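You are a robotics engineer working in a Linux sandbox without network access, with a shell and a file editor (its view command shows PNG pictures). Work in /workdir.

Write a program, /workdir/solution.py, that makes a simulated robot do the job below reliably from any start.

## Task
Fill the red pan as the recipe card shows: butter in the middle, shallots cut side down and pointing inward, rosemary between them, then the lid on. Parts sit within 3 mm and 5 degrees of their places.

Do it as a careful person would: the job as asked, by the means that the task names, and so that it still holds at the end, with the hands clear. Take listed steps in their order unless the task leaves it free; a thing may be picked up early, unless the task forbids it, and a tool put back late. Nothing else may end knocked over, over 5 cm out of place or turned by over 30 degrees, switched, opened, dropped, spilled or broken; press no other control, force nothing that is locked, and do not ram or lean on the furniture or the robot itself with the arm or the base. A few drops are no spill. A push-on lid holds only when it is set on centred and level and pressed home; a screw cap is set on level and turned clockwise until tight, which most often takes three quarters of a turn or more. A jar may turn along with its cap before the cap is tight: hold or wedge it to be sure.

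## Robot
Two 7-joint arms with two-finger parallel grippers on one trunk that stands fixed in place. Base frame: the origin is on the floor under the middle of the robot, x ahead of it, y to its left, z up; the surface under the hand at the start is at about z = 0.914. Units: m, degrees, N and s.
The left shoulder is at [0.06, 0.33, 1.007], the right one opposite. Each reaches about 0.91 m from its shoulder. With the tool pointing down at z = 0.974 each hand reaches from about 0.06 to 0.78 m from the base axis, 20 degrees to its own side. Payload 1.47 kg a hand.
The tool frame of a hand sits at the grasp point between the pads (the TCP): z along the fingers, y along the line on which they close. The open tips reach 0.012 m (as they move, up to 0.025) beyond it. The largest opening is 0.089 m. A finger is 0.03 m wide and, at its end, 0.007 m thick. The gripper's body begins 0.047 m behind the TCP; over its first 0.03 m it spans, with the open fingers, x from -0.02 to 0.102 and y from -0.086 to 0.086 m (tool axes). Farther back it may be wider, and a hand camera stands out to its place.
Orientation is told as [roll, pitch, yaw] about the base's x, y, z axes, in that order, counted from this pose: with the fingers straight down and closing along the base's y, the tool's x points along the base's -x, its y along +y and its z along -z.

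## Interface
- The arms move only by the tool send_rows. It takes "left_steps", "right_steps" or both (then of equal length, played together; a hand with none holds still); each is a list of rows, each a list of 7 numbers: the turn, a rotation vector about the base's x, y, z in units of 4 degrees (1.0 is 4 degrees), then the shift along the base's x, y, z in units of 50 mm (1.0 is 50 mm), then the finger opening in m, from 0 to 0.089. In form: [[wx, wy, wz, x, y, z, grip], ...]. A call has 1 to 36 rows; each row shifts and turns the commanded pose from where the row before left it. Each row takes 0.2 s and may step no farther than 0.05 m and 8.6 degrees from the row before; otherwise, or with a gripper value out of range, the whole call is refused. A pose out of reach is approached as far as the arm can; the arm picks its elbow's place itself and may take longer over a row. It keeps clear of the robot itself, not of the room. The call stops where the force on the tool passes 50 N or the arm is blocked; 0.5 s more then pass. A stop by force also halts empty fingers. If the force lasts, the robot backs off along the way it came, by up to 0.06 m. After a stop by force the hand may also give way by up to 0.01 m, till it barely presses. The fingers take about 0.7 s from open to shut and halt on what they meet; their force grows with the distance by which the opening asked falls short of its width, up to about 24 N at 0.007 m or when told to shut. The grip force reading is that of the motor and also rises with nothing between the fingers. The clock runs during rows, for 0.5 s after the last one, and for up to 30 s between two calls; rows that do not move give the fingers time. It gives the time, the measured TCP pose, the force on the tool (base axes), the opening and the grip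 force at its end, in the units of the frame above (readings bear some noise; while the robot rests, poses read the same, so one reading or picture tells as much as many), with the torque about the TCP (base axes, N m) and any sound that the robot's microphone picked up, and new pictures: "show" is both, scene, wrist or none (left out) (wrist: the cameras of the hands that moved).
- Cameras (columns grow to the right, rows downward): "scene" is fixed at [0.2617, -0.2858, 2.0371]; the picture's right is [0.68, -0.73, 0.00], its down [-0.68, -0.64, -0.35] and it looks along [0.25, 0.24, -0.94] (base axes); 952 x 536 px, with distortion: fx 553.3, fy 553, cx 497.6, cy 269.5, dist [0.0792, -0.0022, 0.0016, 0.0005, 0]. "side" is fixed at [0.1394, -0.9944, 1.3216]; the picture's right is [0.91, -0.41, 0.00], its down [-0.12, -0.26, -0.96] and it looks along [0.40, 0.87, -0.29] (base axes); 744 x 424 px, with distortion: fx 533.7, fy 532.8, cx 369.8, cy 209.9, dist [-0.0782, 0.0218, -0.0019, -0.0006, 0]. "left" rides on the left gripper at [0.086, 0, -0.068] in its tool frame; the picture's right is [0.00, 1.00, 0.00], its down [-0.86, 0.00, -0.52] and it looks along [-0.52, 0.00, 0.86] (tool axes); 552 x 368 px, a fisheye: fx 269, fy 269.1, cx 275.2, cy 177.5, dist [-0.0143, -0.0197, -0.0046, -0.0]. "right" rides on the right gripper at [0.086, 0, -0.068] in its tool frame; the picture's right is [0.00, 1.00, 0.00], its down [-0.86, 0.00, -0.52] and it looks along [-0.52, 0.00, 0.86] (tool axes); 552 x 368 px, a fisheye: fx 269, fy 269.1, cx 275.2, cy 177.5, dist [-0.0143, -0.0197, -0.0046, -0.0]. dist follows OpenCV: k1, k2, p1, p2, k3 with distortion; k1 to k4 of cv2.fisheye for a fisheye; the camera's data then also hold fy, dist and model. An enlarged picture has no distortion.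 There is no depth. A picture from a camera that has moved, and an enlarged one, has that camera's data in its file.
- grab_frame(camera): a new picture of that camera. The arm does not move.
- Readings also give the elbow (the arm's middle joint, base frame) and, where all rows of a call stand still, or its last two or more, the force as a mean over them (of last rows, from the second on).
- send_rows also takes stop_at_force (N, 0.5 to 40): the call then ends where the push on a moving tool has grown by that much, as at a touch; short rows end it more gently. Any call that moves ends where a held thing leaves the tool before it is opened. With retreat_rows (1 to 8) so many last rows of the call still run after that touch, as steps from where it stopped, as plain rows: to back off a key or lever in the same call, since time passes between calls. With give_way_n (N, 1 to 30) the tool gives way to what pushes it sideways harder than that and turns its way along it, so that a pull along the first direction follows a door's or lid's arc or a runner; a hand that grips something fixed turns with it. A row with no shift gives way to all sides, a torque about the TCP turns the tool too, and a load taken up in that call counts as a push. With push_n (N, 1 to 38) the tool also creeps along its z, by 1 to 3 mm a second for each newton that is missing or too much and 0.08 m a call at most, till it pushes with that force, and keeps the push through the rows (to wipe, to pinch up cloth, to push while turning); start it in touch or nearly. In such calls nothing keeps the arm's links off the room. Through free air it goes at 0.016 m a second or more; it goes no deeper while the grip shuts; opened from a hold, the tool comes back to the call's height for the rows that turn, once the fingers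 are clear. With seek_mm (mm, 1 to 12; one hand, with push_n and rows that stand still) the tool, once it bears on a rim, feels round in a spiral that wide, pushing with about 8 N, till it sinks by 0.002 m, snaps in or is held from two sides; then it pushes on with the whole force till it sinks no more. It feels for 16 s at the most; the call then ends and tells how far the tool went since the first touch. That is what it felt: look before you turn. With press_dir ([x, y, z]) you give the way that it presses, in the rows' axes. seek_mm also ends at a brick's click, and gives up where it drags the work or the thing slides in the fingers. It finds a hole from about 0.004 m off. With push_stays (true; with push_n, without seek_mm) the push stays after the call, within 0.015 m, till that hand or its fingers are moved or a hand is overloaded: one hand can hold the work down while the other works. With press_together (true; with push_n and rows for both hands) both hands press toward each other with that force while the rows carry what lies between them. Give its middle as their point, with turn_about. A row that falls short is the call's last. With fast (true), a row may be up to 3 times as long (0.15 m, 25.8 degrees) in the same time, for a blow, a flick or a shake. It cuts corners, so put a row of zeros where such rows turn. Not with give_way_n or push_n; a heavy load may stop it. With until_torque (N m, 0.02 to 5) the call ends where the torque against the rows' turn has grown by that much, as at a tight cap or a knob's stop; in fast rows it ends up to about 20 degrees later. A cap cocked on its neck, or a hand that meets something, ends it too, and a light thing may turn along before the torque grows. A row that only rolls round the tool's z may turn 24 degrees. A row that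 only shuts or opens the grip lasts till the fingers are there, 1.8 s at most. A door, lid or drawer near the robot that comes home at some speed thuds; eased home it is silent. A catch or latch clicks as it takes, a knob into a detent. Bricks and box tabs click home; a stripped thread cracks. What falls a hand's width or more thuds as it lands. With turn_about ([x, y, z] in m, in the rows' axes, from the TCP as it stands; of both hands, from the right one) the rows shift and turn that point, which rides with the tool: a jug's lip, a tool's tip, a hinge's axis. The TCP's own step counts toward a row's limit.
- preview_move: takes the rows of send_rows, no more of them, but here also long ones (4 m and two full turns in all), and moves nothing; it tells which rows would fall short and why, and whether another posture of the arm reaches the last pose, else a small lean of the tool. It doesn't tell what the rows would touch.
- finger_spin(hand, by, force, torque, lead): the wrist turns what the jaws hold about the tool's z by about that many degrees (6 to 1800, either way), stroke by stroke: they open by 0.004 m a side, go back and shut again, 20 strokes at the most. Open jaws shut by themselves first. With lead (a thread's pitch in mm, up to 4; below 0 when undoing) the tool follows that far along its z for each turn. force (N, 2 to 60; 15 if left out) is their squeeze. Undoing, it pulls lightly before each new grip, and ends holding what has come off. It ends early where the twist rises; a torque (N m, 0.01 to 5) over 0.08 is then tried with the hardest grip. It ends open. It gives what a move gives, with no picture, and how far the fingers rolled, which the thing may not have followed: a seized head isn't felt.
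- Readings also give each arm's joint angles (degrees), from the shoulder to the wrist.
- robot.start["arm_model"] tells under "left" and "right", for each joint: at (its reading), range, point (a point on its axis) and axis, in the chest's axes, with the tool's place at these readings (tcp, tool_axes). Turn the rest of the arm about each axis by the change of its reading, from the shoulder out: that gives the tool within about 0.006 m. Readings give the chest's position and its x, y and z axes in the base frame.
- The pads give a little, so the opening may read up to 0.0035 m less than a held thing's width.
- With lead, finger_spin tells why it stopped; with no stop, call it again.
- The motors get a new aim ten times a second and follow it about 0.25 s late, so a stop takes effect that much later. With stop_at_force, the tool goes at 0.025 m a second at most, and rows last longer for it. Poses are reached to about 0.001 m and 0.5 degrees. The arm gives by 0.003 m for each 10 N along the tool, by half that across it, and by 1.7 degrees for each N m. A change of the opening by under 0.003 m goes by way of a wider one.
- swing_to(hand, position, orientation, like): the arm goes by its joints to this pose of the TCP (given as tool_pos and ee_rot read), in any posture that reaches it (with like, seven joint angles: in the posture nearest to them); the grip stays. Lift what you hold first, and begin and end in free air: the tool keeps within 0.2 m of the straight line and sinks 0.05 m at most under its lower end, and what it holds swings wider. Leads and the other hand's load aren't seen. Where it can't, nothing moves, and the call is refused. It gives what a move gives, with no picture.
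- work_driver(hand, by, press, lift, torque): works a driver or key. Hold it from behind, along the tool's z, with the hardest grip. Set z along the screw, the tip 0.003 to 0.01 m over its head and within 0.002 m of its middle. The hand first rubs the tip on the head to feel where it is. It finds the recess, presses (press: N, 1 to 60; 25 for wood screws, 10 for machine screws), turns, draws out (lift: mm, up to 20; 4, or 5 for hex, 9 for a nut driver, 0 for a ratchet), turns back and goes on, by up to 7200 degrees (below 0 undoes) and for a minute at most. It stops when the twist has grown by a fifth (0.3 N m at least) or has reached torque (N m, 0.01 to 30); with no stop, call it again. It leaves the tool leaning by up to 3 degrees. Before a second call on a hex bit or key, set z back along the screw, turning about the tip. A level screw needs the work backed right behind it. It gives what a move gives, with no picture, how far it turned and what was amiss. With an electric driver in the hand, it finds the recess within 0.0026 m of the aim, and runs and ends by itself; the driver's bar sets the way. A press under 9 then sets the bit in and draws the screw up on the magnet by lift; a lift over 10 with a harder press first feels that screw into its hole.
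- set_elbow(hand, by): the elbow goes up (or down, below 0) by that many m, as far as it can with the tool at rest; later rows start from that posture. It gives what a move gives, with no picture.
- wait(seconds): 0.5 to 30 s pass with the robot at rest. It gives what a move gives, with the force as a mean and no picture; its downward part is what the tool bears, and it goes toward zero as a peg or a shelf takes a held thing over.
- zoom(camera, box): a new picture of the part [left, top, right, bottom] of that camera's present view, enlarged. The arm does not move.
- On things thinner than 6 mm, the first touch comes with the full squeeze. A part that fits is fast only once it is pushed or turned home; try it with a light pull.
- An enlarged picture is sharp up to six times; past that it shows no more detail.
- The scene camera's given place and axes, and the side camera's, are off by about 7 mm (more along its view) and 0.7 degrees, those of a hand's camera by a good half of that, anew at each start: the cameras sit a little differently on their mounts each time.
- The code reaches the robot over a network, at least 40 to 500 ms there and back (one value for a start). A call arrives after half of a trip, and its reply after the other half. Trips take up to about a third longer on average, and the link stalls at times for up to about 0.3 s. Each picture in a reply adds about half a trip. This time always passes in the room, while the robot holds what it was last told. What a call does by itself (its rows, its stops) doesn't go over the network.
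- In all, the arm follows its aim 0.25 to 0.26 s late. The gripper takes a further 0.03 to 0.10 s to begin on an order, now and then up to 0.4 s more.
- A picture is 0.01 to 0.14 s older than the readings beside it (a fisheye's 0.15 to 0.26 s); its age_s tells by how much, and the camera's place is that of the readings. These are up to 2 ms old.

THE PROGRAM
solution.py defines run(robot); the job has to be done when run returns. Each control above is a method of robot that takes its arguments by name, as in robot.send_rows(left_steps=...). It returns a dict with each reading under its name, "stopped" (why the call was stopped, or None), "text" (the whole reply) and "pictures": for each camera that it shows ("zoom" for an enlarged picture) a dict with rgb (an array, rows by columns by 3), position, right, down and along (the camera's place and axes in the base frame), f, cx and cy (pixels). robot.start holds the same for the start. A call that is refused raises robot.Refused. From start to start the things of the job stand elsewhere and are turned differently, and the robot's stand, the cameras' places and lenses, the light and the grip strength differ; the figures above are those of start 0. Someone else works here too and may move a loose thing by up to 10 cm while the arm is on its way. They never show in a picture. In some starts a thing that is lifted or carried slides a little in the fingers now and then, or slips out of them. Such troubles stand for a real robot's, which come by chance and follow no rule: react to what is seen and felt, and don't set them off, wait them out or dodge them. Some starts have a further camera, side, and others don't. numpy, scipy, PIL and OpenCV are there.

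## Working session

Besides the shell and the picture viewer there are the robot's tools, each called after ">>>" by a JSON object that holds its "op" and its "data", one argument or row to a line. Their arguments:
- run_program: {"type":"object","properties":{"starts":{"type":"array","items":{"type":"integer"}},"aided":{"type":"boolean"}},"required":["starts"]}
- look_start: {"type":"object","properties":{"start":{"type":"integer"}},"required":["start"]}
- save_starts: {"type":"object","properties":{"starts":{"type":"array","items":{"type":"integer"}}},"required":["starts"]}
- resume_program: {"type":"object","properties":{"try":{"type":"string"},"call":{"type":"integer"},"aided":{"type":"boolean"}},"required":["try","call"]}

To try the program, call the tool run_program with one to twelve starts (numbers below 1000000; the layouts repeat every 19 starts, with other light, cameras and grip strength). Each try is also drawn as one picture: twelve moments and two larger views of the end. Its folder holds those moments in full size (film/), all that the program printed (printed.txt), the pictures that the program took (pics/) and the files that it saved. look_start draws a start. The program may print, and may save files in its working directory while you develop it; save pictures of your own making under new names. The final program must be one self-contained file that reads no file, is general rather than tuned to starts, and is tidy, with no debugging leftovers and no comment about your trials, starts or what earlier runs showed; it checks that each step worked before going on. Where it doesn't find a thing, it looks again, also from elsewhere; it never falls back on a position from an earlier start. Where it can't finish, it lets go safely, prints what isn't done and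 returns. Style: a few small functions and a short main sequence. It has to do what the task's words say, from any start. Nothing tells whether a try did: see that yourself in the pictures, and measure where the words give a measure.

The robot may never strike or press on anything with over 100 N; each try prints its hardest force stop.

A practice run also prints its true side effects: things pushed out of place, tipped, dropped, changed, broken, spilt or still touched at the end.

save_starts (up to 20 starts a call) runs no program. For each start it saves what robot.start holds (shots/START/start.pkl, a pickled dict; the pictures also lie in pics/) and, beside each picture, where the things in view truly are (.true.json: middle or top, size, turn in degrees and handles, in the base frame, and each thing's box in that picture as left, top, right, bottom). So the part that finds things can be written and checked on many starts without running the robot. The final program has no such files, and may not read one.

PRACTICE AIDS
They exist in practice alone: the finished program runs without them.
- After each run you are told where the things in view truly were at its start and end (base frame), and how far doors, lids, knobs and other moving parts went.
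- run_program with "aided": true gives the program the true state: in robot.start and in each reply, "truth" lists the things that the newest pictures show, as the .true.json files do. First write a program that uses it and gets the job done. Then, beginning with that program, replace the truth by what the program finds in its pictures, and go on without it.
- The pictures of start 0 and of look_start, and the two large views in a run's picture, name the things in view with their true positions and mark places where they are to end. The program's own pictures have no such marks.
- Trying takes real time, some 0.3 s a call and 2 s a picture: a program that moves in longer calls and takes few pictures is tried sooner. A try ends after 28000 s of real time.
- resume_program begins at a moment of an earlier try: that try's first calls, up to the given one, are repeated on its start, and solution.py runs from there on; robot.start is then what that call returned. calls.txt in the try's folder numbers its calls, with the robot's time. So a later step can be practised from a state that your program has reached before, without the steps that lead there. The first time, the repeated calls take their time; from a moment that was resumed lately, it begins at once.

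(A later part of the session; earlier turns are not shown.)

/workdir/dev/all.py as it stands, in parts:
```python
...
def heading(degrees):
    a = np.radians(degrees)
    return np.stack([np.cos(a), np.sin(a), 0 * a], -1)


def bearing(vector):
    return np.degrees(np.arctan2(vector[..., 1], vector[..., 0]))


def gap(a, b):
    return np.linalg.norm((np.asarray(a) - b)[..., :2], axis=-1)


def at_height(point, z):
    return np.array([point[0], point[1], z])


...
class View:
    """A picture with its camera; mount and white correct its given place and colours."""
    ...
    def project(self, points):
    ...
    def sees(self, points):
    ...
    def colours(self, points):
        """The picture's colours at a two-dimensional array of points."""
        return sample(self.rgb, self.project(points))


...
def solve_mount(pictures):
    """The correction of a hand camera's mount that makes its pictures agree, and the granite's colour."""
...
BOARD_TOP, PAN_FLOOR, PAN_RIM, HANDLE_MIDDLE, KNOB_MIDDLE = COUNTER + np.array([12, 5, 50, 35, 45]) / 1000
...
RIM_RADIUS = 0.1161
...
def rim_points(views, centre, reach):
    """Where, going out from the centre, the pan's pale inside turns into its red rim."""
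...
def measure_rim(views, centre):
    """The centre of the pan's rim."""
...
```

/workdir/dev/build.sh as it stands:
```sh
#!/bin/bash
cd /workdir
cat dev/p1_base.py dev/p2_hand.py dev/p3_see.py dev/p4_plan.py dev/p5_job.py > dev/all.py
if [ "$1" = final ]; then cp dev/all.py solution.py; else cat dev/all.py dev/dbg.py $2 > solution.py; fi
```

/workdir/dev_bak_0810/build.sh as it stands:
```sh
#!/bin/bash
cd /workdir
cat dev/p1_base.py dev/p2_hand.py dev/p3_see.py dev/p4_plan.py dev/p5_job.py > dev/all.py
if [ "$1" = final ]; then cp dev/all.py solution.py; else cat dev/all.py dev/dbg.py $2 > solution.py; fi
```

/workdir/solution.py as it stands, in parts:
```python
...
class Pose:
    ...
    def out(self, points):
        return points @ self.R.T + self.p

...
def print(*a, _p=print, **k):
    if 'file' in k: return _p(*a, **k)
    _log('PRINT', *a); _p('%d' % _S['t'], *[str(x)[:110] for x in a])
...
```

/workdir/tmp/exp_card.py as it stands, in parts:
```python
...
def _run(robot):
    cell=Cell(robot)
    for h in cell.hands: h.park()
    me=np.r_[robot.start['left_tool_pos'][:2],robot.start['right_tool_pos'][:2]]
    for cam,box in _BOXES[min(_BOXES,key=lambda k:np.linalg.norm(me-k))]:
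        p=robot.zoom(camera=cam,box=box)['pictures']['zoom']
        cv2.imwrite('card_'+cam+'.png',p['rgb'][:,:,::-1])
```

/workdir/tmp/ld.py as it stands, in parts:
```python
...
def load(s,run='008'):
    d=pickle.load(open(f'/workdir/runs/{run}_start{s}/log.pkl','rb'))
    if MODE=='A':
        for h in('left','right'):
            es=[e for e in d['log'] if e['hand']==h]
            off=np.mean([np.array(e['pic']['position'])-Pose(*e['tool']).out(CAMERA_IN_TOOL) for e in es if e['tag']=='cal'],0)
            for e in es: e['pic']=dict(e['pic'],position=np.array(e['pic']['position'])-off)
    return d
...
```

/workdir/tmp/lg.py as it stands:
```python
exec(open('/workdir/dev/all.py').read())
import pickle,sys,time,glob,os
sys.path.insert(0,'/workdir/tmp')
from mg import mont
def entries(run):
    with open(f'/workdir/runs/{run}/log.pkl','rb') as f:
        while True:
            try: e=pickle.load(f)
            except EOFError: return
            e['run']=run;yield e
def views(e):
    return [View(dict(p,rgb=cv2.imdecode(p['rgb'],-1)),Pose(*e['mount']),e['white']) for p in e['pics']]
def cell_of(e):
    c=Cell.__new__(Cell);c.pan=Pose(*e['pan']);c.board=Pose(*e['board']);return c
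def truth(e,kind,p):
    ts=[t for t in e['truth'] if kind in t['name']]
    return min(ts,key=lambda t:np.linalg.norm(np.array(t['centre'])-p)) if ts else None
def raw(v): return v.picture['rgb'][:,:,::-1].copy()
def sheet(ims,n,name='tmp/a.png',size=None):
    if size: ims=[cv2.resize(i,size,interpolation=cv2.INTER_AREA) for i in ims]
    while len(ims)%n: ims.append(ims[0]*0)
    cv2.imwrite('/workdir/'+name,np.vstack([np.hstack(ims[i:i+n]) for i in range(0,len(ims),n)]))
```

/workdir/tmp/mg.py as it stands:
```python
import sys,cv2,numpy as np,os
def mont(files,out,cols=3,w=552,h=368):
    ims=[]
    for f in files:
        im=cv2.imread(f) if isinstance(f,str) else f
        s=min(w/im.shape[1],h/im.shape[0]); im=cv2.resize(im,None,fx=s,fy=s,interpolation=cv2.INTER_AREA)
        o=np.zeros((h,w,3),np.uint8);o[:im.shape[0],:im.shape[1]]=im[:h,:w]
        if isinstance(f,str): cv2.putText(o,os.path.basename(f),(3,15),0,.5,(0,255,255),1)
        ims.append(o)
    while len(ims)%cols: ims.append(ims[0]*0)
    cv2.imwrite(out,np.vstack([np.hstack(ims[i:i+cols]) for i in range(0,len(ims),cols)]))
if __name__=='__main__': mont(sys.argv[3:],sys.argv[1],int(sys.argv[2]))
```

View /workdir/tmp/cards.png

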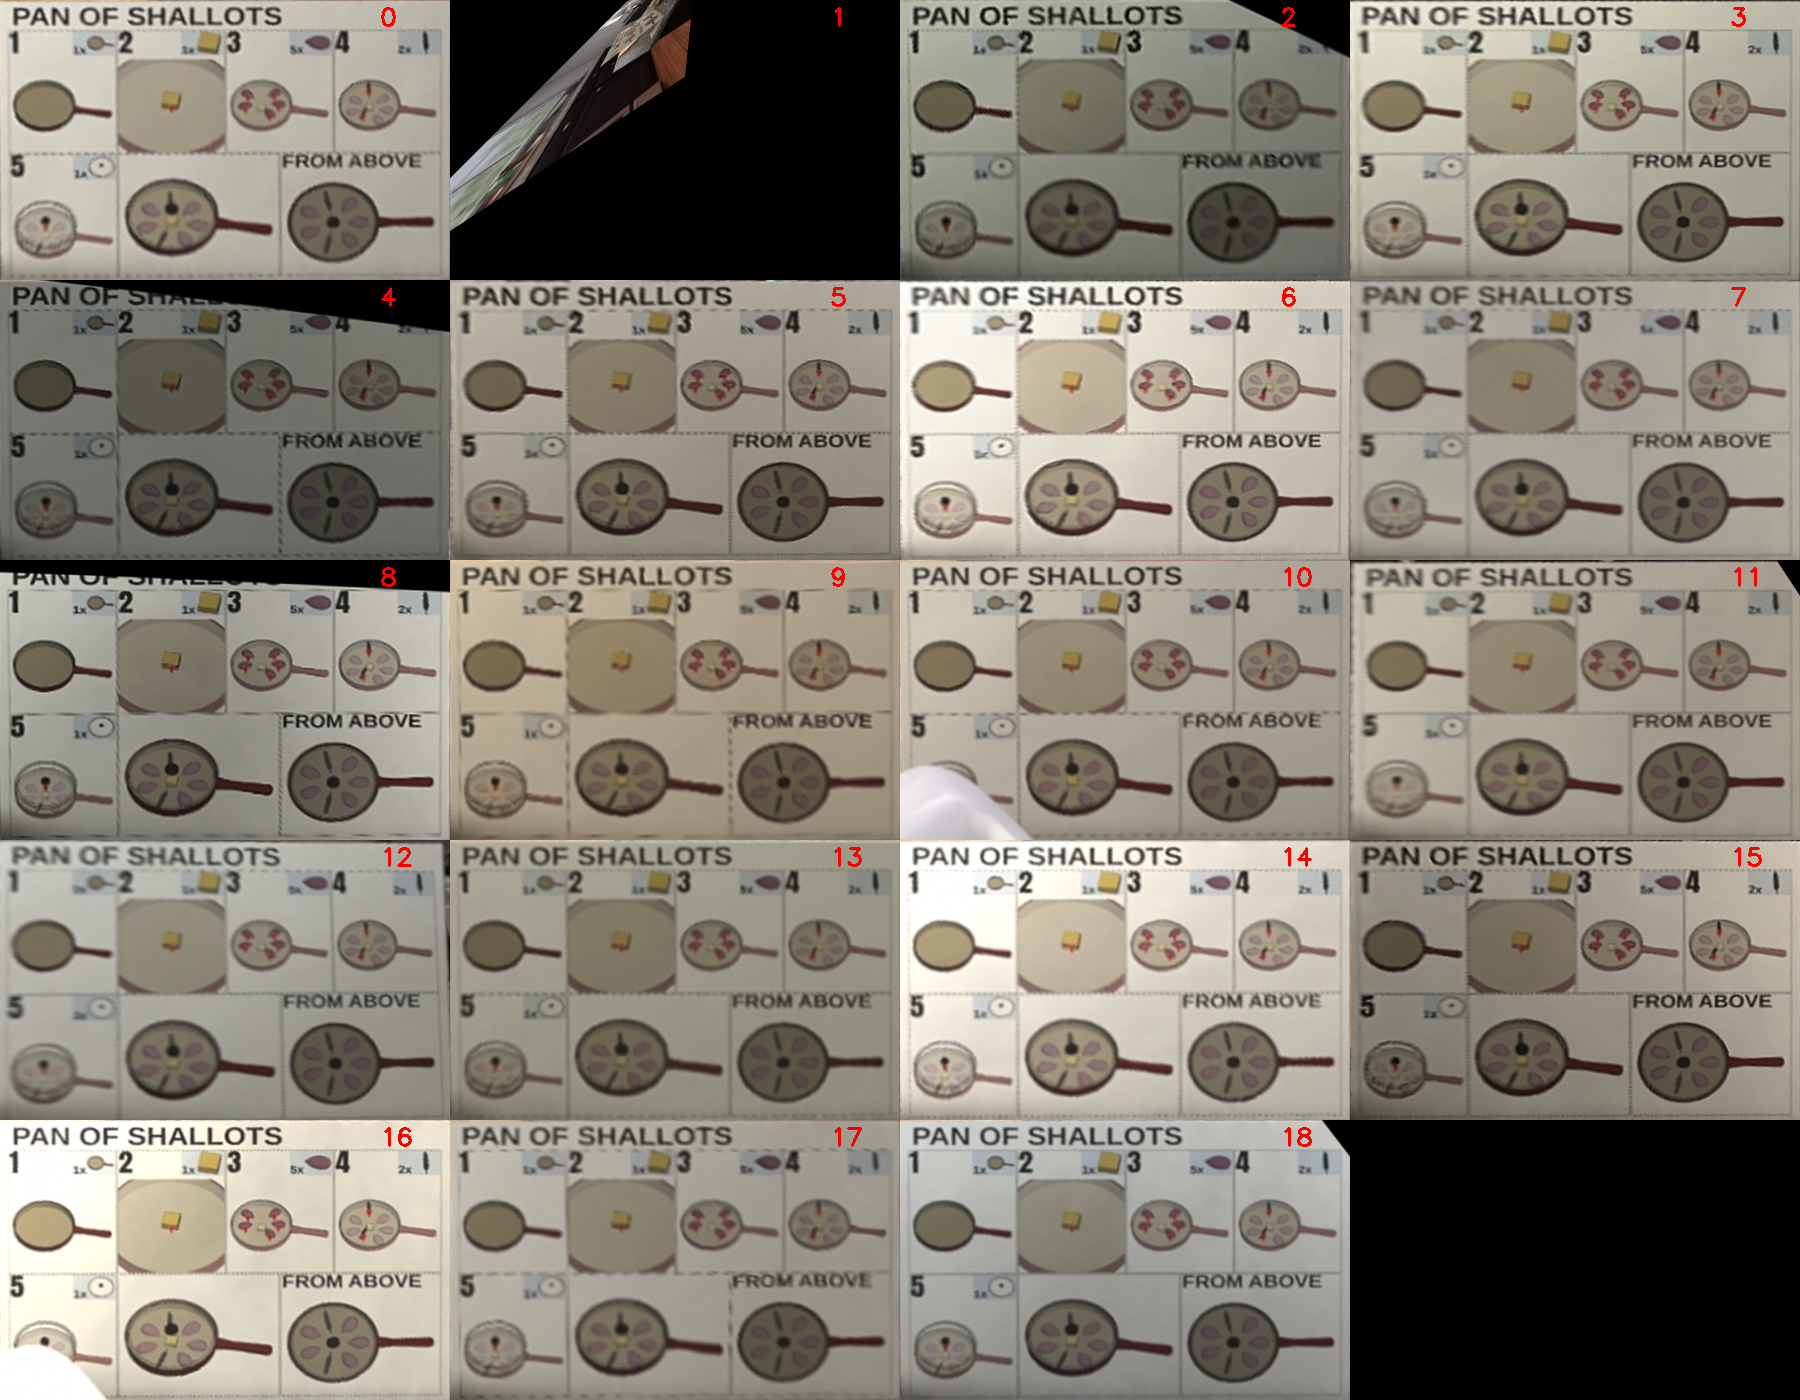

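```bash
cd /workdir && sed -i "s/    for cam,box in _BOXES\[min(_BOXES,key=lambda k:np.linalg.norm(me-k))\]:/    for cam,box in _BOXES[min(_BOXES,key=lambda k:np.linalg.norm(me-k))] or [('side',[480,200,700,390])]:/" tmp/exp_card.py && bash dev/build.sh x tmp/exp_card.py && tail -8 solution.py | cut -c1-160
```

```text
_BOXES={(0.32, 0.23, 0.38, -0.09): [('side', [544, 237, 670, 359])], (0.37, 0.14, 0.34, -0.2): [], (0.36, 0.15, 0.3, -0.1): [('scene', [588, 47, 653, 137]), ('s
def _run(robot):
    cell=Cell(robot)
    for h in cell.hands: h.park()
    me=np.r_[robot.start['left_tool_pos'][:2],robot.start['right_tool_pos'][:2]]
    for cam,box in _BOXES[min(_BOXES,key=lambda k:np.linalg.norm(me-k))] or [('side',[480,200,700,390])]:
        p=robot.zoom(camera=cam,box=box)['pictures']['zoom']
        cv2.imwrite('card_'+cam+'.png',p['rgb'][:,:,::-1])
```

>>> {"op": "run_program", "data": {
  "starts": [1,6,8,13,16,18],
  "aided": true
}}

```text
start 1: the program ran to its end; ended at 13 s after 5 calls; force stops 0; side effects: none; picture: runs/022_start1/film.png
truly, at the start (base frame, m): red enamel pan middle [0.418, -0.334, 0.939], turned -125.0 degrees; butter pat middle [0.379, 0.057, 0.934], turned 104.0 degrees; shallot half middle [0.466, 0.022, 0.935], turned 53.0 degrees; shallot half middle [0.481, 0.18, 0.93], turned 42.0 degrees; shallot half middle [0.627, 0.173, 0.93], turned -48.0 degrees; shallot half middle [0.322, 0.152, 0.923], turned 83.0 degrees; shallot half middle [0.385, 0.139, 0.935], turned -137.0 degrees; rosemary sprig middle [0.648, 0.028, 0.925], turned 16.0 degrees; rosemary sprig middle [0.32, 0.004, 0.922], turned -100.0 degrees; glass pan lid middle [0.391, -0.59, 0.94], turned -91.0 degrees; bamboo board middle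 [0.475, 0.051, 0.92], turned -92.0 degrees
truly, at the end (base frame, m): red enamel pan middle [0.418, -0.334, 0.939], turned -125.0 degrees; butter pat middle [0.379, 0.057, 0.934], turned 104.0 degrees; shallot half middle [0.466, 0.022, 0.935], turned 53.0 degrees; shallot half middle [0.481, 0.18, 0.93], turned 42.0 degrees; shallot half middle [0.627, 0.173, 0.93], turned -48.0 degrees; shallot half middle [0.322, 0.152, 0.923], turned 83.0 degrees; shallot half middle [0.385, 0.139, 0.935], turned -137.0 degrees; rosemary sprig middle [0.648, 0.028, 0.925], turned 16.0 degrees; rosemary sprig middle [0.32, 0.004, 0.922], turned -100.0 degrees; glass pan lid middle [0.391, -0.59, 0.94], turned -91.0 degrees; recipe card middle [0.708, -0.503, 1.047], turned -88.0 degrees
13 cpu 1

start 6: the program ran to its end; ended at 14 s after 6 calls; force stops 0; side effects: none; picture: runs/022_start6/film.png
truly, at the start (base frame, m): red enamel pan middle [0.467, -0.139, 0.939], turned -121.0 degrees; butter pat middle [0.357, 0.162, 0.934], turned 67.0 degrees; shallot half middle [0.447, 0.13, 0.935], turned -16.0 degrees; shallot half middle [0.638, 0.16, 0.93], turned -126.0 degrees; shallot half middle [0.39, 0.364, 0.923], turned -26.0 degrees; shallot half middle [0.683, 0.233, 0.923], turned 23.0 degrees; shallot half middle [0.48, 0.364, 0.923], turned 173.0 degrees; rosemary sprig middle [0.317, 0.222, 0.928], turned -167.0 degrees; rosemary sprig middle [0.543, 0.164, 0.934], turned 166.0 degrees; glass pan lid middle [0.499, -0.391, 0.94], turned -94.0 degrees; bamboo board middle [0.48, 0.21, 0.92], turned -90.0 degrees
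truly, at the end (base frame, m): red enamel pan middle [0.467, -0.139, 0.939], turned -121.0 degrees; butter pat middle [0.357, 0.162, 0.934], turned 67.0 degrees; shallot half middle [0.447, 0.13, 0.935], turned -16.0 degrees; shallot half middle [0.638, 0.16, 0.93], turned -126.0 degrees; shallot half middle [0.39, 0.364, 0.923], turned -26.0 degrees; shallot half middle [0.683, 0.233, 0.923], turned 23.0 degrees; shallot half middle [0.48, 0.364, 0.923], turned 173.0 degrees; rosemary sprig middle [0.317, 0.222, 0.928], turned -167.0 degrees; rosemary sprig middle [0.543, 0.164, 0.934], turned 166.0 degrees; glass pan lid middle [0.499, -0.391, 0.94], turned -94.0 degrees; bamboo board middle [0.48, 0.21, 0.92], turned -90.0 degrees
13 cpu 1

start 8: the program ran to its end; ended at 13 s after 5 calls; force stops 0; side effects: none; picture: runs/022_start8/film.png
truly, at the start (base frame, m): red enamel pan middle [0.418, -0.234, 0.939], turned -125.0 degrees; butter pat middle [0.27, 0.184, 0.928], turned -166.0 degrees; shallot half middle [0.516, 0.264, 0.923], turned 2.0 degrees; shallot half middle [0.275, 0.107, 0.929], turned -91.0 degrees; shallot half middle [0.449, 0.135, 0.935], turned -112.0 degrees; shallot half middle [0.606, 0.135, 0.923], turned 94.0 degrees; shallot half middle [0.628, 0.058, 0.923], turned 39.0 degrees; rosemary sprig middle [0.396, 0.252, 0.926], turned 59.0 degrees; rosemary sprig middle [0.333, 0.127, 0.934], turned -82.0 degrees; glass pan lid middle [0.422, -0.431, 0.94], turned -95.0 degrees; bamboo board middle [0.43, 0.11, 0.92], turned -90.0 degrees
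truly, at the end (base frame, m): red enamel pan middle [0.418, -0.234, 0.939], turned -125.0 degrees; butter pat middle [0.27, 0.184, 0.928], turned -166.0 degrees; shallot half middle [0.516, 0.264, 0.923], turned 2.0 degrees; shallot half middle [0.275, 0.107, 0.929], turned -91.0 degrees; shallot half middle [0.449, 0.135, 0.935], turned -112.0 degrees; shallot half middle [0.606, 0.135, 0.923], turned 94.0 degrees; shallot half middle [0.628, 0.058, 0.923], turned 39.0 degrees; rosemary sprig middle [0.396, 0.252, 0.926], turned 59.0 degrees; rosemary sprig middle [0.333, 0.127, 0.934], turned -82.0 degrees; glass pan lid middle [0.422, -0.431, 0.94], turned -95.0 degrees; recipe card middle [0.699, -0.425, 1.047], turned -90.0 degrees; bamboo board middle [0.43, 0.11, 0.92], turned -90.0 degrees
13 cpu 1

start 13: the program ran to its end; ended at 15 s after 6 calls; force stops 0; side effects: none; picture: runs/022_start13/film.png
truly, at the start (base frame, m): red enamel pan middle [0.52, -0.242, 0.939], turned -123.0 degrees; butter pat middle [0.591, 0.135, 0.934], turned -138.0 degrees; shallot half middle [0.402, 0.238, 0.932], turned 97.0 degrees; shallot half middle [0.479, 0.177, 0.935], turned 22.0 degrees; shallot half middle [0.693, 0.086, 0.923], turned -88.0 degrees; shallot half middle [0.645, 0.194, 0.935], turned 1.0 degrees; shallot half middle [0.559, 0.263, 0.923], turned -153.0 degrees; rosemary sprig middle [0.56, 0.051, 0.934], turned -84.0 degrees; rosemary sprig middle [0.357, 0.136, 0.922], turned -56.0 degrees; glass pan lid middle [0.525, -0.474, 0.94], turned -86.0 degrees; bamboo board middle [0.53, 0.11, 0.92], turned -90.0 degrees
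truly, at the end (base frame, m): red enamel pan middle [0.52, -0.242, 0.939], turned -123.0 degrees; butter pat middle [0.591, 0.135, 0.934], turned -138.0 degrees; shallot half middle [0.402, 0.238, 0.932], turned 97.0 degrees; shallot half middle [0.479, 0.177, 0.935], turned 22.0 degrees; shallot half middle [0.693, 0.086, 0.923], turned -88.0 degrees; shallot half middle [0.645, 0.194, 0.935], turned 1.0 degrees; shallot half middle [0.559, 0.263, 0.923], turned -153.0 degrees; rosemary sprig middle [0.56, 0.051, 0.934], turned -84.0 degrees; rosemary sprig middle [0.357, 0.136, 0.922], turned -56.0 degrees; glass pan lid middle [0.525, -0.474, 0.94], turned -86.0 degrees
13 cpu 1

start 16: the program ran to its end; ended at 13 s after 6 calls; force stops 0; side effects: none; picture: runs/022_start16/film.png
truly, at the start (base frame, m): red enamel pan middle [0.426, -0.192, 0.939], turned -120.0 degrees; butter pat middle [0.417, 0.083, 0.934], turned -51.0 degrees; shallot half middle [0.566, 0.296, 0.923], turned -161.0 degrees; shallot half middle [0.489, 0.309, 0.923], turned -107.0 degrees; shallot half middle [0.424, 0.169, 0.935], turned -81.0 degrees; shallot half middle [0.398, 0.243, 0.935], turned 130.0 degrees; shallot half middle [0.592, 0.156, 0.93], turned -176.0 degrees; rosemary sprig middle [0.24, 0.092, 0.922], turned -92.0 degrees; rosemary sprig middle [0.324, 0.072, 0.934], turned 7.0 degrees; glass pan lid middle [0.45, -0.442, 0.94], turned -97.0 degrees; bamboo board middle [0.43, 0.16, 0.92], turned -90.0 degrees
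truly, at the end (base frame, m): red enamel pan middle [0.426, -0.192, 0.939], turned -120.0 degrees; butter pat middle [0.417, 0.083, 0.934], turned -51.0 degrees; shallot half middle [0.566, 0.296, 0.923], turned -161.0 degrees; shallot half middle [0.489, 0.309, 0.923], turned -107.0 degrees; shallot half middle [0.424, 0.169, 0.935], turned -81.0 degrees; shallot half middle [0.398, 0.243, 0.935], turned 130.0 degrees; shallot half middle [0.592, 0.156, 0.93], turned -176.0 degrees; rosemary sprig middle [0.24, 0.092, 0.922], turned -92.0 degrees; rosemary sprig middle [0.324, 0.072, 0.934], turned 7.0 degrees; glass pan lid middle [0.45, -0.442, 0.94], turned -97.0 degrees; bamboo board middle [0.43, 0.16, 0.92], turned -90.0 degrees; recipe card middle [0.707, -0.364, 1.047], turned -92.0 degrees
12 cpu 1

start 18: the program ran to its end; ended at 14 s after 6 calls; force stops 0; side effects: none; picture: runs/022_start18/film.png
truly, at the start (base frame, m): red enamel pan middle [0.458, -0.2, 0.939], turned -126.0 degrees; butter pat middle [0.514, 0.226, 0.934], turned -114.0 degrees; shallot half middle [0.578, 0.144, 0.935], turned -86.0 degrees; shallot half middle [0.387, 0.297, 0.93], turned -119.0 degrees; shallot half middle [0.476, 0.128, 0.935], turned 0.0 degrees; shallot half middle [0.647, 0.191, 0.923], turned 154.0 degrees; shallot half middle [0.313, 0.161, 0.923], turned -158.0 degrees; rosemary sprig middle [0.448, 0.178, 0.934], turned -7.0 degrees; rosemary sprig middle [0.546, 0.311, 0.922], turned 47.0 degrees; glass pan lid middle [0.491, -0.394, 0.94], turned -84.0 degrees; bamboo board middle [0.48, 0.16, 0.92], turned -90.0 degrees
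truly, at the end (base frame, m): red enamel pan middle [0.458, -0.2, 0.939], turned -126.0 degrees; butter pat middle [0.514, 0.226, 0.934], turned -114.0 degrees; shallot half middle [0.578, 0.144, 0.935], turned -86.0 degrees; shallot half middle [0.387, 0.297, 0.93], turned -119.0 degrees; shallot half middle [0.476, 0.128, 0.935], turned 0.0 degrees; shallot half middle [0.647, 0.191, 0.923], turned 154.0 degrees; shallot half middle [0.313, 0.161, 0.923], turned -158.0 degrees; rosemary sprig middle [0.448, 0.178, 0.934], turned -7.0 degrees; rosemary sprig middle [0.546, 0.311, 0.922], turned 47.0 degrees; glass pan lid middle [0.491, -0.394, 0.94], turned -84.0 degrees; bamboo board middle [0.48, 0.16, 0.92], turned -90.0 degrees
13 cpu 1
```

```bash
cd /workdir && cp tmp/final_v1.py solution.py && cat > tmp/cardcmp.py <<'E'
import cv2,numpy as np,glob
ref=cv2.imread('tmp/ra.png')[:1120]
refs=cv2.resize(ref,None,fx=.5,fy=.5,interpolation=cv2.INTER_AREA)
sift=cv2.SIFT_create(); k0,d0=sift.detectAndCompute(cv2.cvtColor(refs,6),None)
def feat(im):
    g=cv2.cvtColor(im,6).astype(np.float32); return cv2.GaussianBlur(g,(0,0),1.5)/cv2.GaussianBlur(g,(0,0),40)
def cents(im):
    f=cv2.GaussianBlur(im.astype(np.float32),(0,0),1.5); out=[]
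    yy,xx=np.mgrid[:im.shape[0],:im.shape[1]]; c=np.array([469,594.5])/2; s=3.025/2
    for n in (0,1,-1,3,-3,2,-2):
        a=np.radians(n*360/7); u=((xx-c[0])*np.cos(a)+(yy-c[1])*np.sin(a))/s; v=(-(xx-c[0])*np.sin(a)+(yy-c[1])*np.cos(a))/s
        m=(abs(u-64)<40)&(abs(v)<np.minimum(21,u*.45))
        w=(f[...,0]+f[...,2]-2*f[...,1])/f.mean(-1) if abs(n)!=2 else -np.log(f.mean(-1))
        lo,hi=np.percentile(w[m],[15,90 if abs(n)!=2 else 92]); w=(w>(lo+hi)/2)*m
        out.append([(w*u).sum()/w.sum(),(w*v).sum()/w.sum()])
    return np.array(out)
c0=cents(refs); outs=[refs]
mask=np.full(refs.shape[:2],255,np.uint8); cv2.circle(mask,(234,297),158,0,-1); mask[:120,:120]=0; mask[420:,590:]=0
for f in sorted(glob.glob('runs/022_*/card_*.png')):
    im=cv2.imread(f); k,d=sift.detectAndCompute(cv2.cvtColor(im,6),None)
    m=[a for a,b in cv2.BFMatcher().knnMatch(d0,d,2) if a.distance<.8*b.distance]
    H,inl=cv2.findHomography(np.float32([k[a.trainIdx].pt for a in m]),np.float32([k0[a.queryIdx].pt for a in m]),cv2.RANSAC,3) if len(m)>6 else (None,None)
    if H is None or inl.sum()<12: print(f,'no match'); outs.append(cv2.resize(im,refs.shape[1::-1])); continue
    w=cv2.warpPerspective(im,H,refs.shape[1::-1],borderMode=cv2.BORDER_REPLICATE)
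    try:
        _,W=cv2.findTransformECC(feat(w),feat(refs),np.eye(3,dtype=np.float32),cv2.MOTION_HOMOGRAPHY,(3,80,1e-6),mask,1)
        w=cv2.warpPerspective(im,W@H,refs.shape[1::-1],borderMode=cv2.BORDER_REPLICATE)
    except cv2.error: print('ecc failed')
    dd=cents(w)-c0; print(f,inl.sum(),'radial mm',np.round(dd[:,0],1),'across',np.round(dd[:,1],1)); outs.append(w)
outs=[cv2.resize(o,(350,280),interpolation=cv2.INTER_AREA) for o in outs]
while len(outs)%4: outs.append(outs[0]*0)
cv2.imwrite('tmp/a.png',np.vstack([np.hstack(outs[i:i+4]) for i in range(0,len(outs),4)]))
E
OMP_NUM_THREADS=1 python tmp/cardcmp.py
```

```text
runs/022_start1/card_side.png no match
runs/022_start13/card_scene.png 43 radial mm [ 0.1  0.   0.  -0.  -0.1 -0.1  0.1] across [ 0.  -0.1  0.1 -0.1 -0.  -0.1  0. ]
runs/022_start13/card_side.png 34 radial mm [-0.  -0.  -0.  -0.  -0.  -0.2  0. ] across [-0.  -0.   0.1 -0.1 -0.  -0.  -0. ]
runs/022_start16/card_scene.png 49 radial mm [-0.  -0.1  0.   0.  -0.1  0.3 -0.1] across [-0.   0.   0.  -0.1 -0.1 -0.   0. ]
runs/022_start16/card_side.png 52 radial mm [ 0.1  0.1  0.   0.1 -0.1  0.5 -0.1] across [-0.  -0.1  0.  -0.1 -0.  -0.1  0. ]
runs/022_start18/card_scene.png 38 radial mm [-0.  -0.  -0.   0.1 -0.1  0.4 -0.1] across [-0.  -0.   0.  -0.1 -0.  -0.1  0. ]
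runs/022_start18/card_side.png 32 radial mm [-0.1  0.  -0.   0.1  0.1  0.4 -0.1] across [-0.1  0.   0.  -0.2 -0.1  0.   0. ]
runs/022_start6/card_scene.png 83 radial mm [-0.  -0.1  0.   0.  -0.   0.1 -0.1] across [ 0.  -0.   0.  -0.1 -0.  -0.   0. ]
runs/022_start6/card_side.png 38 radial mm [ 0.1  0.   0.1 -0.1 -0.1 -0.   0.1] across [ 0. -0.  0. -0.  0.  0. -0.]
runs/022_start8/card_scene.png 52 radial mm [-0.1 -0.  -0.1 -0.   0.   0.1  0.2] across [-0.   0.1 -0.  -0.1  0.   0.1  0. ]/workdir/tmp/cardcmp.py:13: RuntimeWarning: invalid value encountered in divide
  w=(f[...,0]+f[...,2]-2*f[...,1])/f.mean(-1) if abs(n)!=2 else -np.log(f.mean(-1))
/workdir/tmp/cardcmp.py:13: RuntimeWarning: divide by zero encountered in log
  w=(f[...,0]+f[...,2]-2*f[...,1])/f.mean(-1) if abs(n)!=2 else -np.log(f.mean(-1))
```

View /workdir/tmp/a.png

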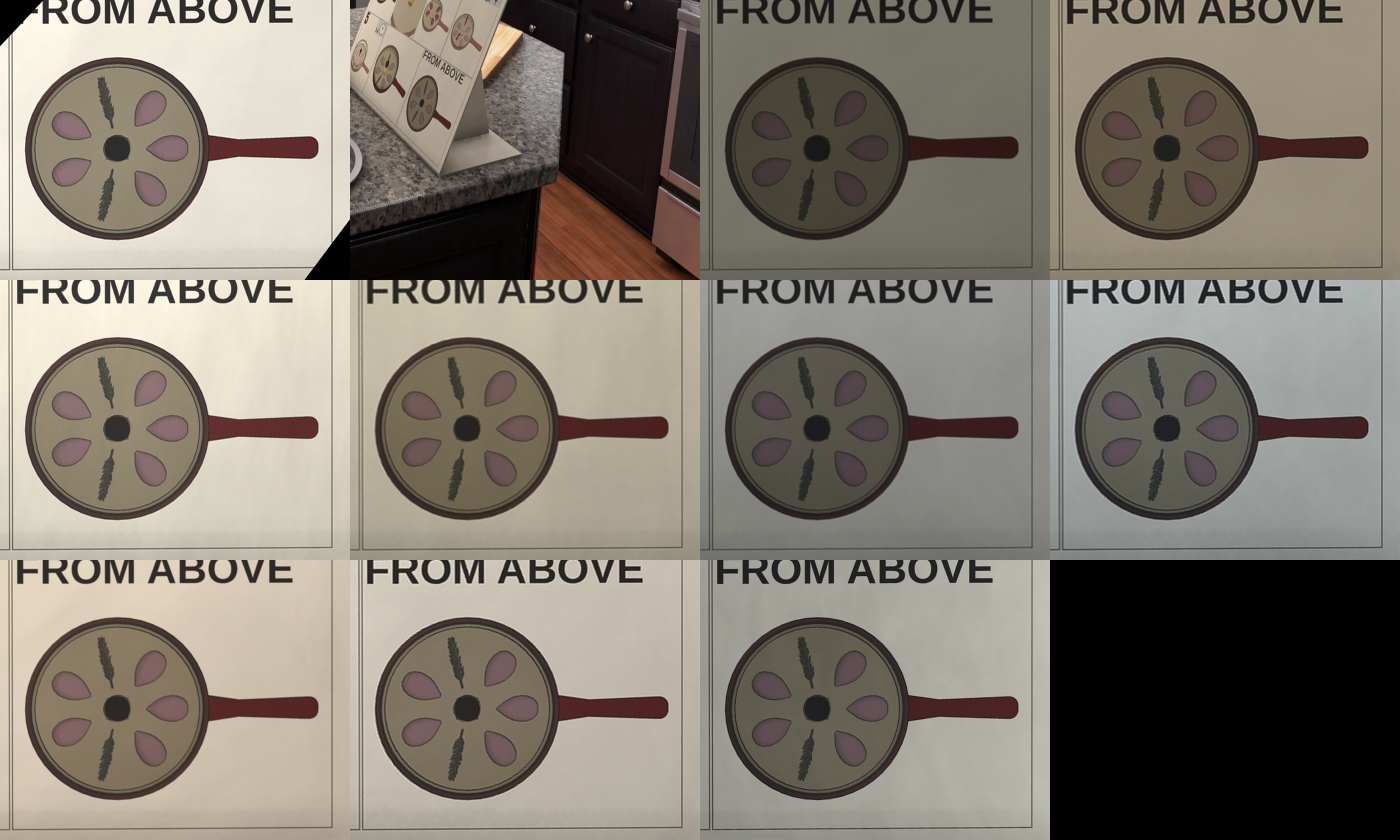

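```bash
cd /workdir && cat runs/021_start101/pics/$(ls runs/021_start101/pics | grep right.json | sed -n 5p); echo; for s in 101 103; do echo == $s; ls runs/021_start$s/pics | grep json | sed 's/.json//;s/_right/R/;s/_left/L/;s/_zoom/z/' | tr '\n' ' ' | cut -c1-1400; echo; done
```

```text
{"position": [0.4732, -0.0211, 1.2281], "right": [0.5969, -0.8022, 0.0022], "down": [-0.687, -0.5098, 0.5179], "along": [-0.4144, -0.3107, -0.8554], "f": 269.0, "cx": 275.2, "cy": 177.5, "fy": 269.1, "dist": [-0.0143, -0.0197, -0.0046, -0.0], "model": "fisheye", "age_s": 0.242}
== 101
000L 000R 000_scene 000_side 007_scene 008R 009L 010_side 013L 015L 018L 020L 023L 029R 031R 034R 036R 039R 042R 043z 045R 046z 071R 072z 074R 075z 077R 078z 081R 082z 101R 102z 104R 105z 110L 112L 115L 117L 119L 124R 127R 129R 131R 133R 136R 137z 139R 140z 144L 145z 148L 149z 176R 177z 179R 180z 205R 206z 208R 209z 214L 215z 217L 218z 242R 243z 245R 246z 271R 272z 274R 275z 279L 280z 282L 283z 310R 311z 313R 314z 336R 337z 339R 340z 361R 362z 364R 365z 370L 371z 373L 374z 400R 401z 403R 404z 429R 430z 432R 433z 457R 458z 460R 461z 466L 467z 469L 470z 495R 496z 498R 499z 501R 502z 504R 505z 533R 534z 536R 537z 559R 560z 562R 563z 583R 584z 586R 587z 608R 609z 611R 612z 615R 616z 618R 619z 621R 622z 624R 625z 627R 628z 630R 631z 633R 634z 636R 637z 639R 640z 642R 643z 645R 646z 648R 649z 651R 652z 654R 655z 658R 659z 661R 662z 664R 666R 668R 670R 672R 674R 675z 677R 678z 702R 703z 705R 706z 

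== 103
000L 000R 000_scene 000_side 007_scene 008R 009L 010_side 013L 015L 018L 020L 023L 029R 031R 034R 036R 039R 042R 043z 045R 046z 071L 073L 075L 078L 080L 085R 088R 090R 092R 095R 098R 099z 101R 102z 130R 131z 134R 135z 159R 160z 162R 163z 165R 166z 168R 169z 197R 198z 200R 201z 225R 226z 228R 229z 251R 252z 255R 256z 260L 262L 264L 266L 268L 273R 275R 277R 279R 281R 284R 285z 287R 288z 290R 291z 293R 294z 313R 314z 316R 317z 321L 322z 324L 325z 352R 353z 355R 356z 380R 381z 383R 384z 386R 387z 389R 390z 418R 419z 422R 423z 446R 447z 450R 451z 455L 456z 458L 459z 484R 485z 487R 488z 512R 513z 515R 516z 518R 519z 521R 522z 546R 547z 549R 550z 552R 553z 555R 556z 584R 585z 587R 588z 612R 613z 615R 616z 637R 638z 640R 641z 643R 644z 646R 647z 650R 651z 653R 654z 656R 657z 659R 660z 662R 663z 665R 666z 668R 669z 671R 672z 674R 675z 677R 678z 680R 681z 683R 684z 686R 687z 689R 690z 692R 694R 697R 699R 701R 703R 704z 706R 707z 731R 732z 734R 735z 
```

```bash
cd /workdir && cat > tmp/r2.py <<'E'
import sys,json; sys.path.insert(0,'tmp')
from lg import *
def pic(s,n,c='right'):
    b=f'runs/021_start{s}/pics/{n:03d}_{c}'; return dict(json.load(open(b+'.json')),rgb=cv2.imread(b+'.png')[:,:,::-1].copy())
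ims=[]
for s,c0,ns in ((101,[.504,-.077],(101,104)),(103,[.46,-.175],(251,255))):
    ps=[pic(s,n) for n in (29,31,34,36,39)]; mount,white=solve_mount(ps)
    c=measure_rim([View(p,mount,white) for p in ps],np.r_[c0,PAN_RIM]); print(s,c)
    vs=[View(pic(s,n),mount,white) for n in ns]
    cc=c
    for reach,scale in ((.03,5),(.005,.4)):
        rim=rim_points(vs,cc,reach)
        f=lambda xy:(gap(rim,np.append(xy,0))-RIM_RADIUS)*1000
        cc=at_height(least_squares(f,cc[:2],loss='cauchy',f_scale=scale).x,PAN_RIM)
        print(' ',reach,len(rim),np.round((cc-c)*1e3,1),np.round(np.percentile(f(cc[:2]),[10,25,50,75,90]),1))
    for v in vs:
        im=raw(v)
        for p in v.project(rim_points([v],c,.03)): cv2.circle(im,tuple(np.int32(p)),1,(0,255,0),-1)
        ims.append(im)
sheet(ims,2)
E
OMP_NUM_THREADS=1 python tmp/r2.py
```

```text
101 [ 0.50401011 -0.07637305  0.964     ]
  0.03 194 [ 0.8 -0.3  0. ] [-0.3 -0.   0.3  1.4  1.6]
  0.005 241 [ 0.2 -0.2  0. ] [-0.   0.1  0.4  0.9  2. ]
103 [ 0.4594501  -0.17585601  0.964     ]
  0.03 153 [1.1 1.  0. ] [-0.5 -0.2  0.3  1.4  2. ]
  0.005 238 [0.6 0.8 0. ] [-0.2  0.2  1.5  1.9  2.3]
```

View /workdir/tmp/a.png

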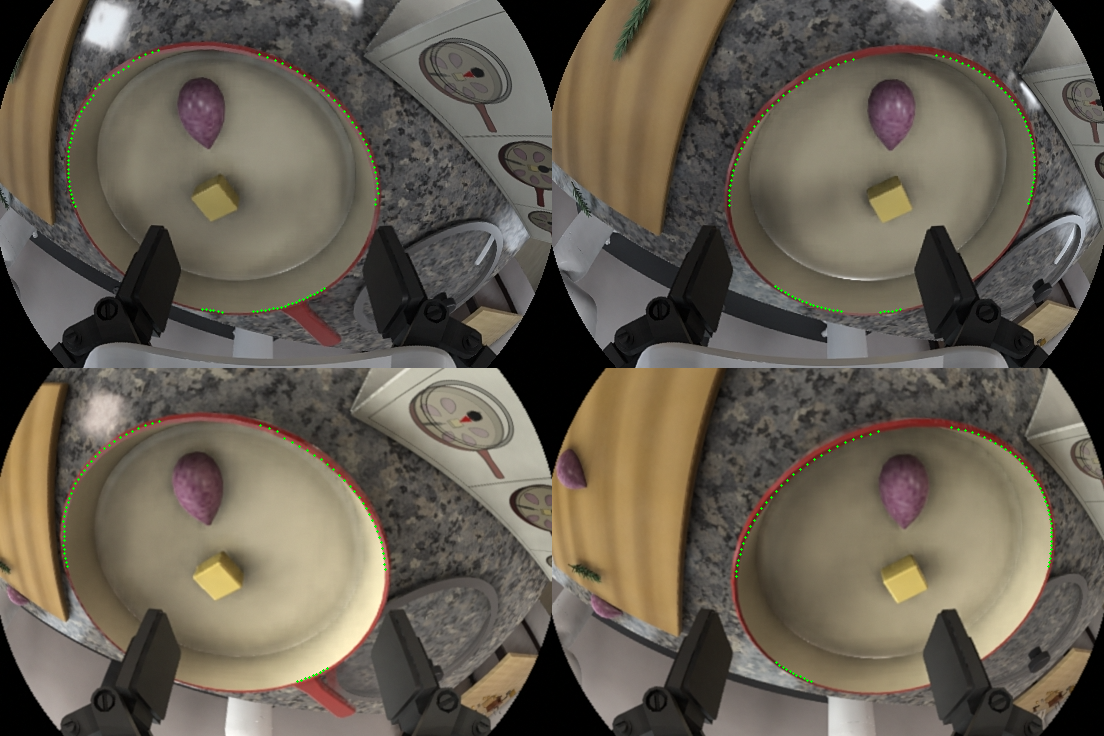

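```bash
cd /workdir && cat >> tmp/r2.py <<'E'
rows=[]
for v in vs+[View(p,mount,white) for p in ps]:
    radii=RIM_RADIUS+np.arange(-.008,.008,.0002)
    pts=at_height([.46,-.175],PAN_RIM)+heading(np.arange(0,360,.3))[:,None]*radii[:,None]
    im=np.clip(v.colours(pts)*white*v.sees(pts)[...,None],0,255).astype(np.uint8).transpose(1,0,2)[:,:,::-1].copy()
    im[40,::8]=(0,255,0)
    rp=rim_points([v],np.array([.46,-.175,0]),.005)-[.46,-.175,0]
    for p in rp: cv2.circle(im,(int(bearing(p)%360/.3),int(round((gap(p,0)-RIM_RADIUS)/.0002+40))),1,(255,255,0),-1)
    rows.append(cv2.resize(im,None,fx=1.2,fy=1.5))
cv2.imwrite('tmp/a.png',np.vstack(rows))
E
OMP_NUM_THREADS=1 python tmp/r2.py >/dev/null
```

```text
(no output)
```

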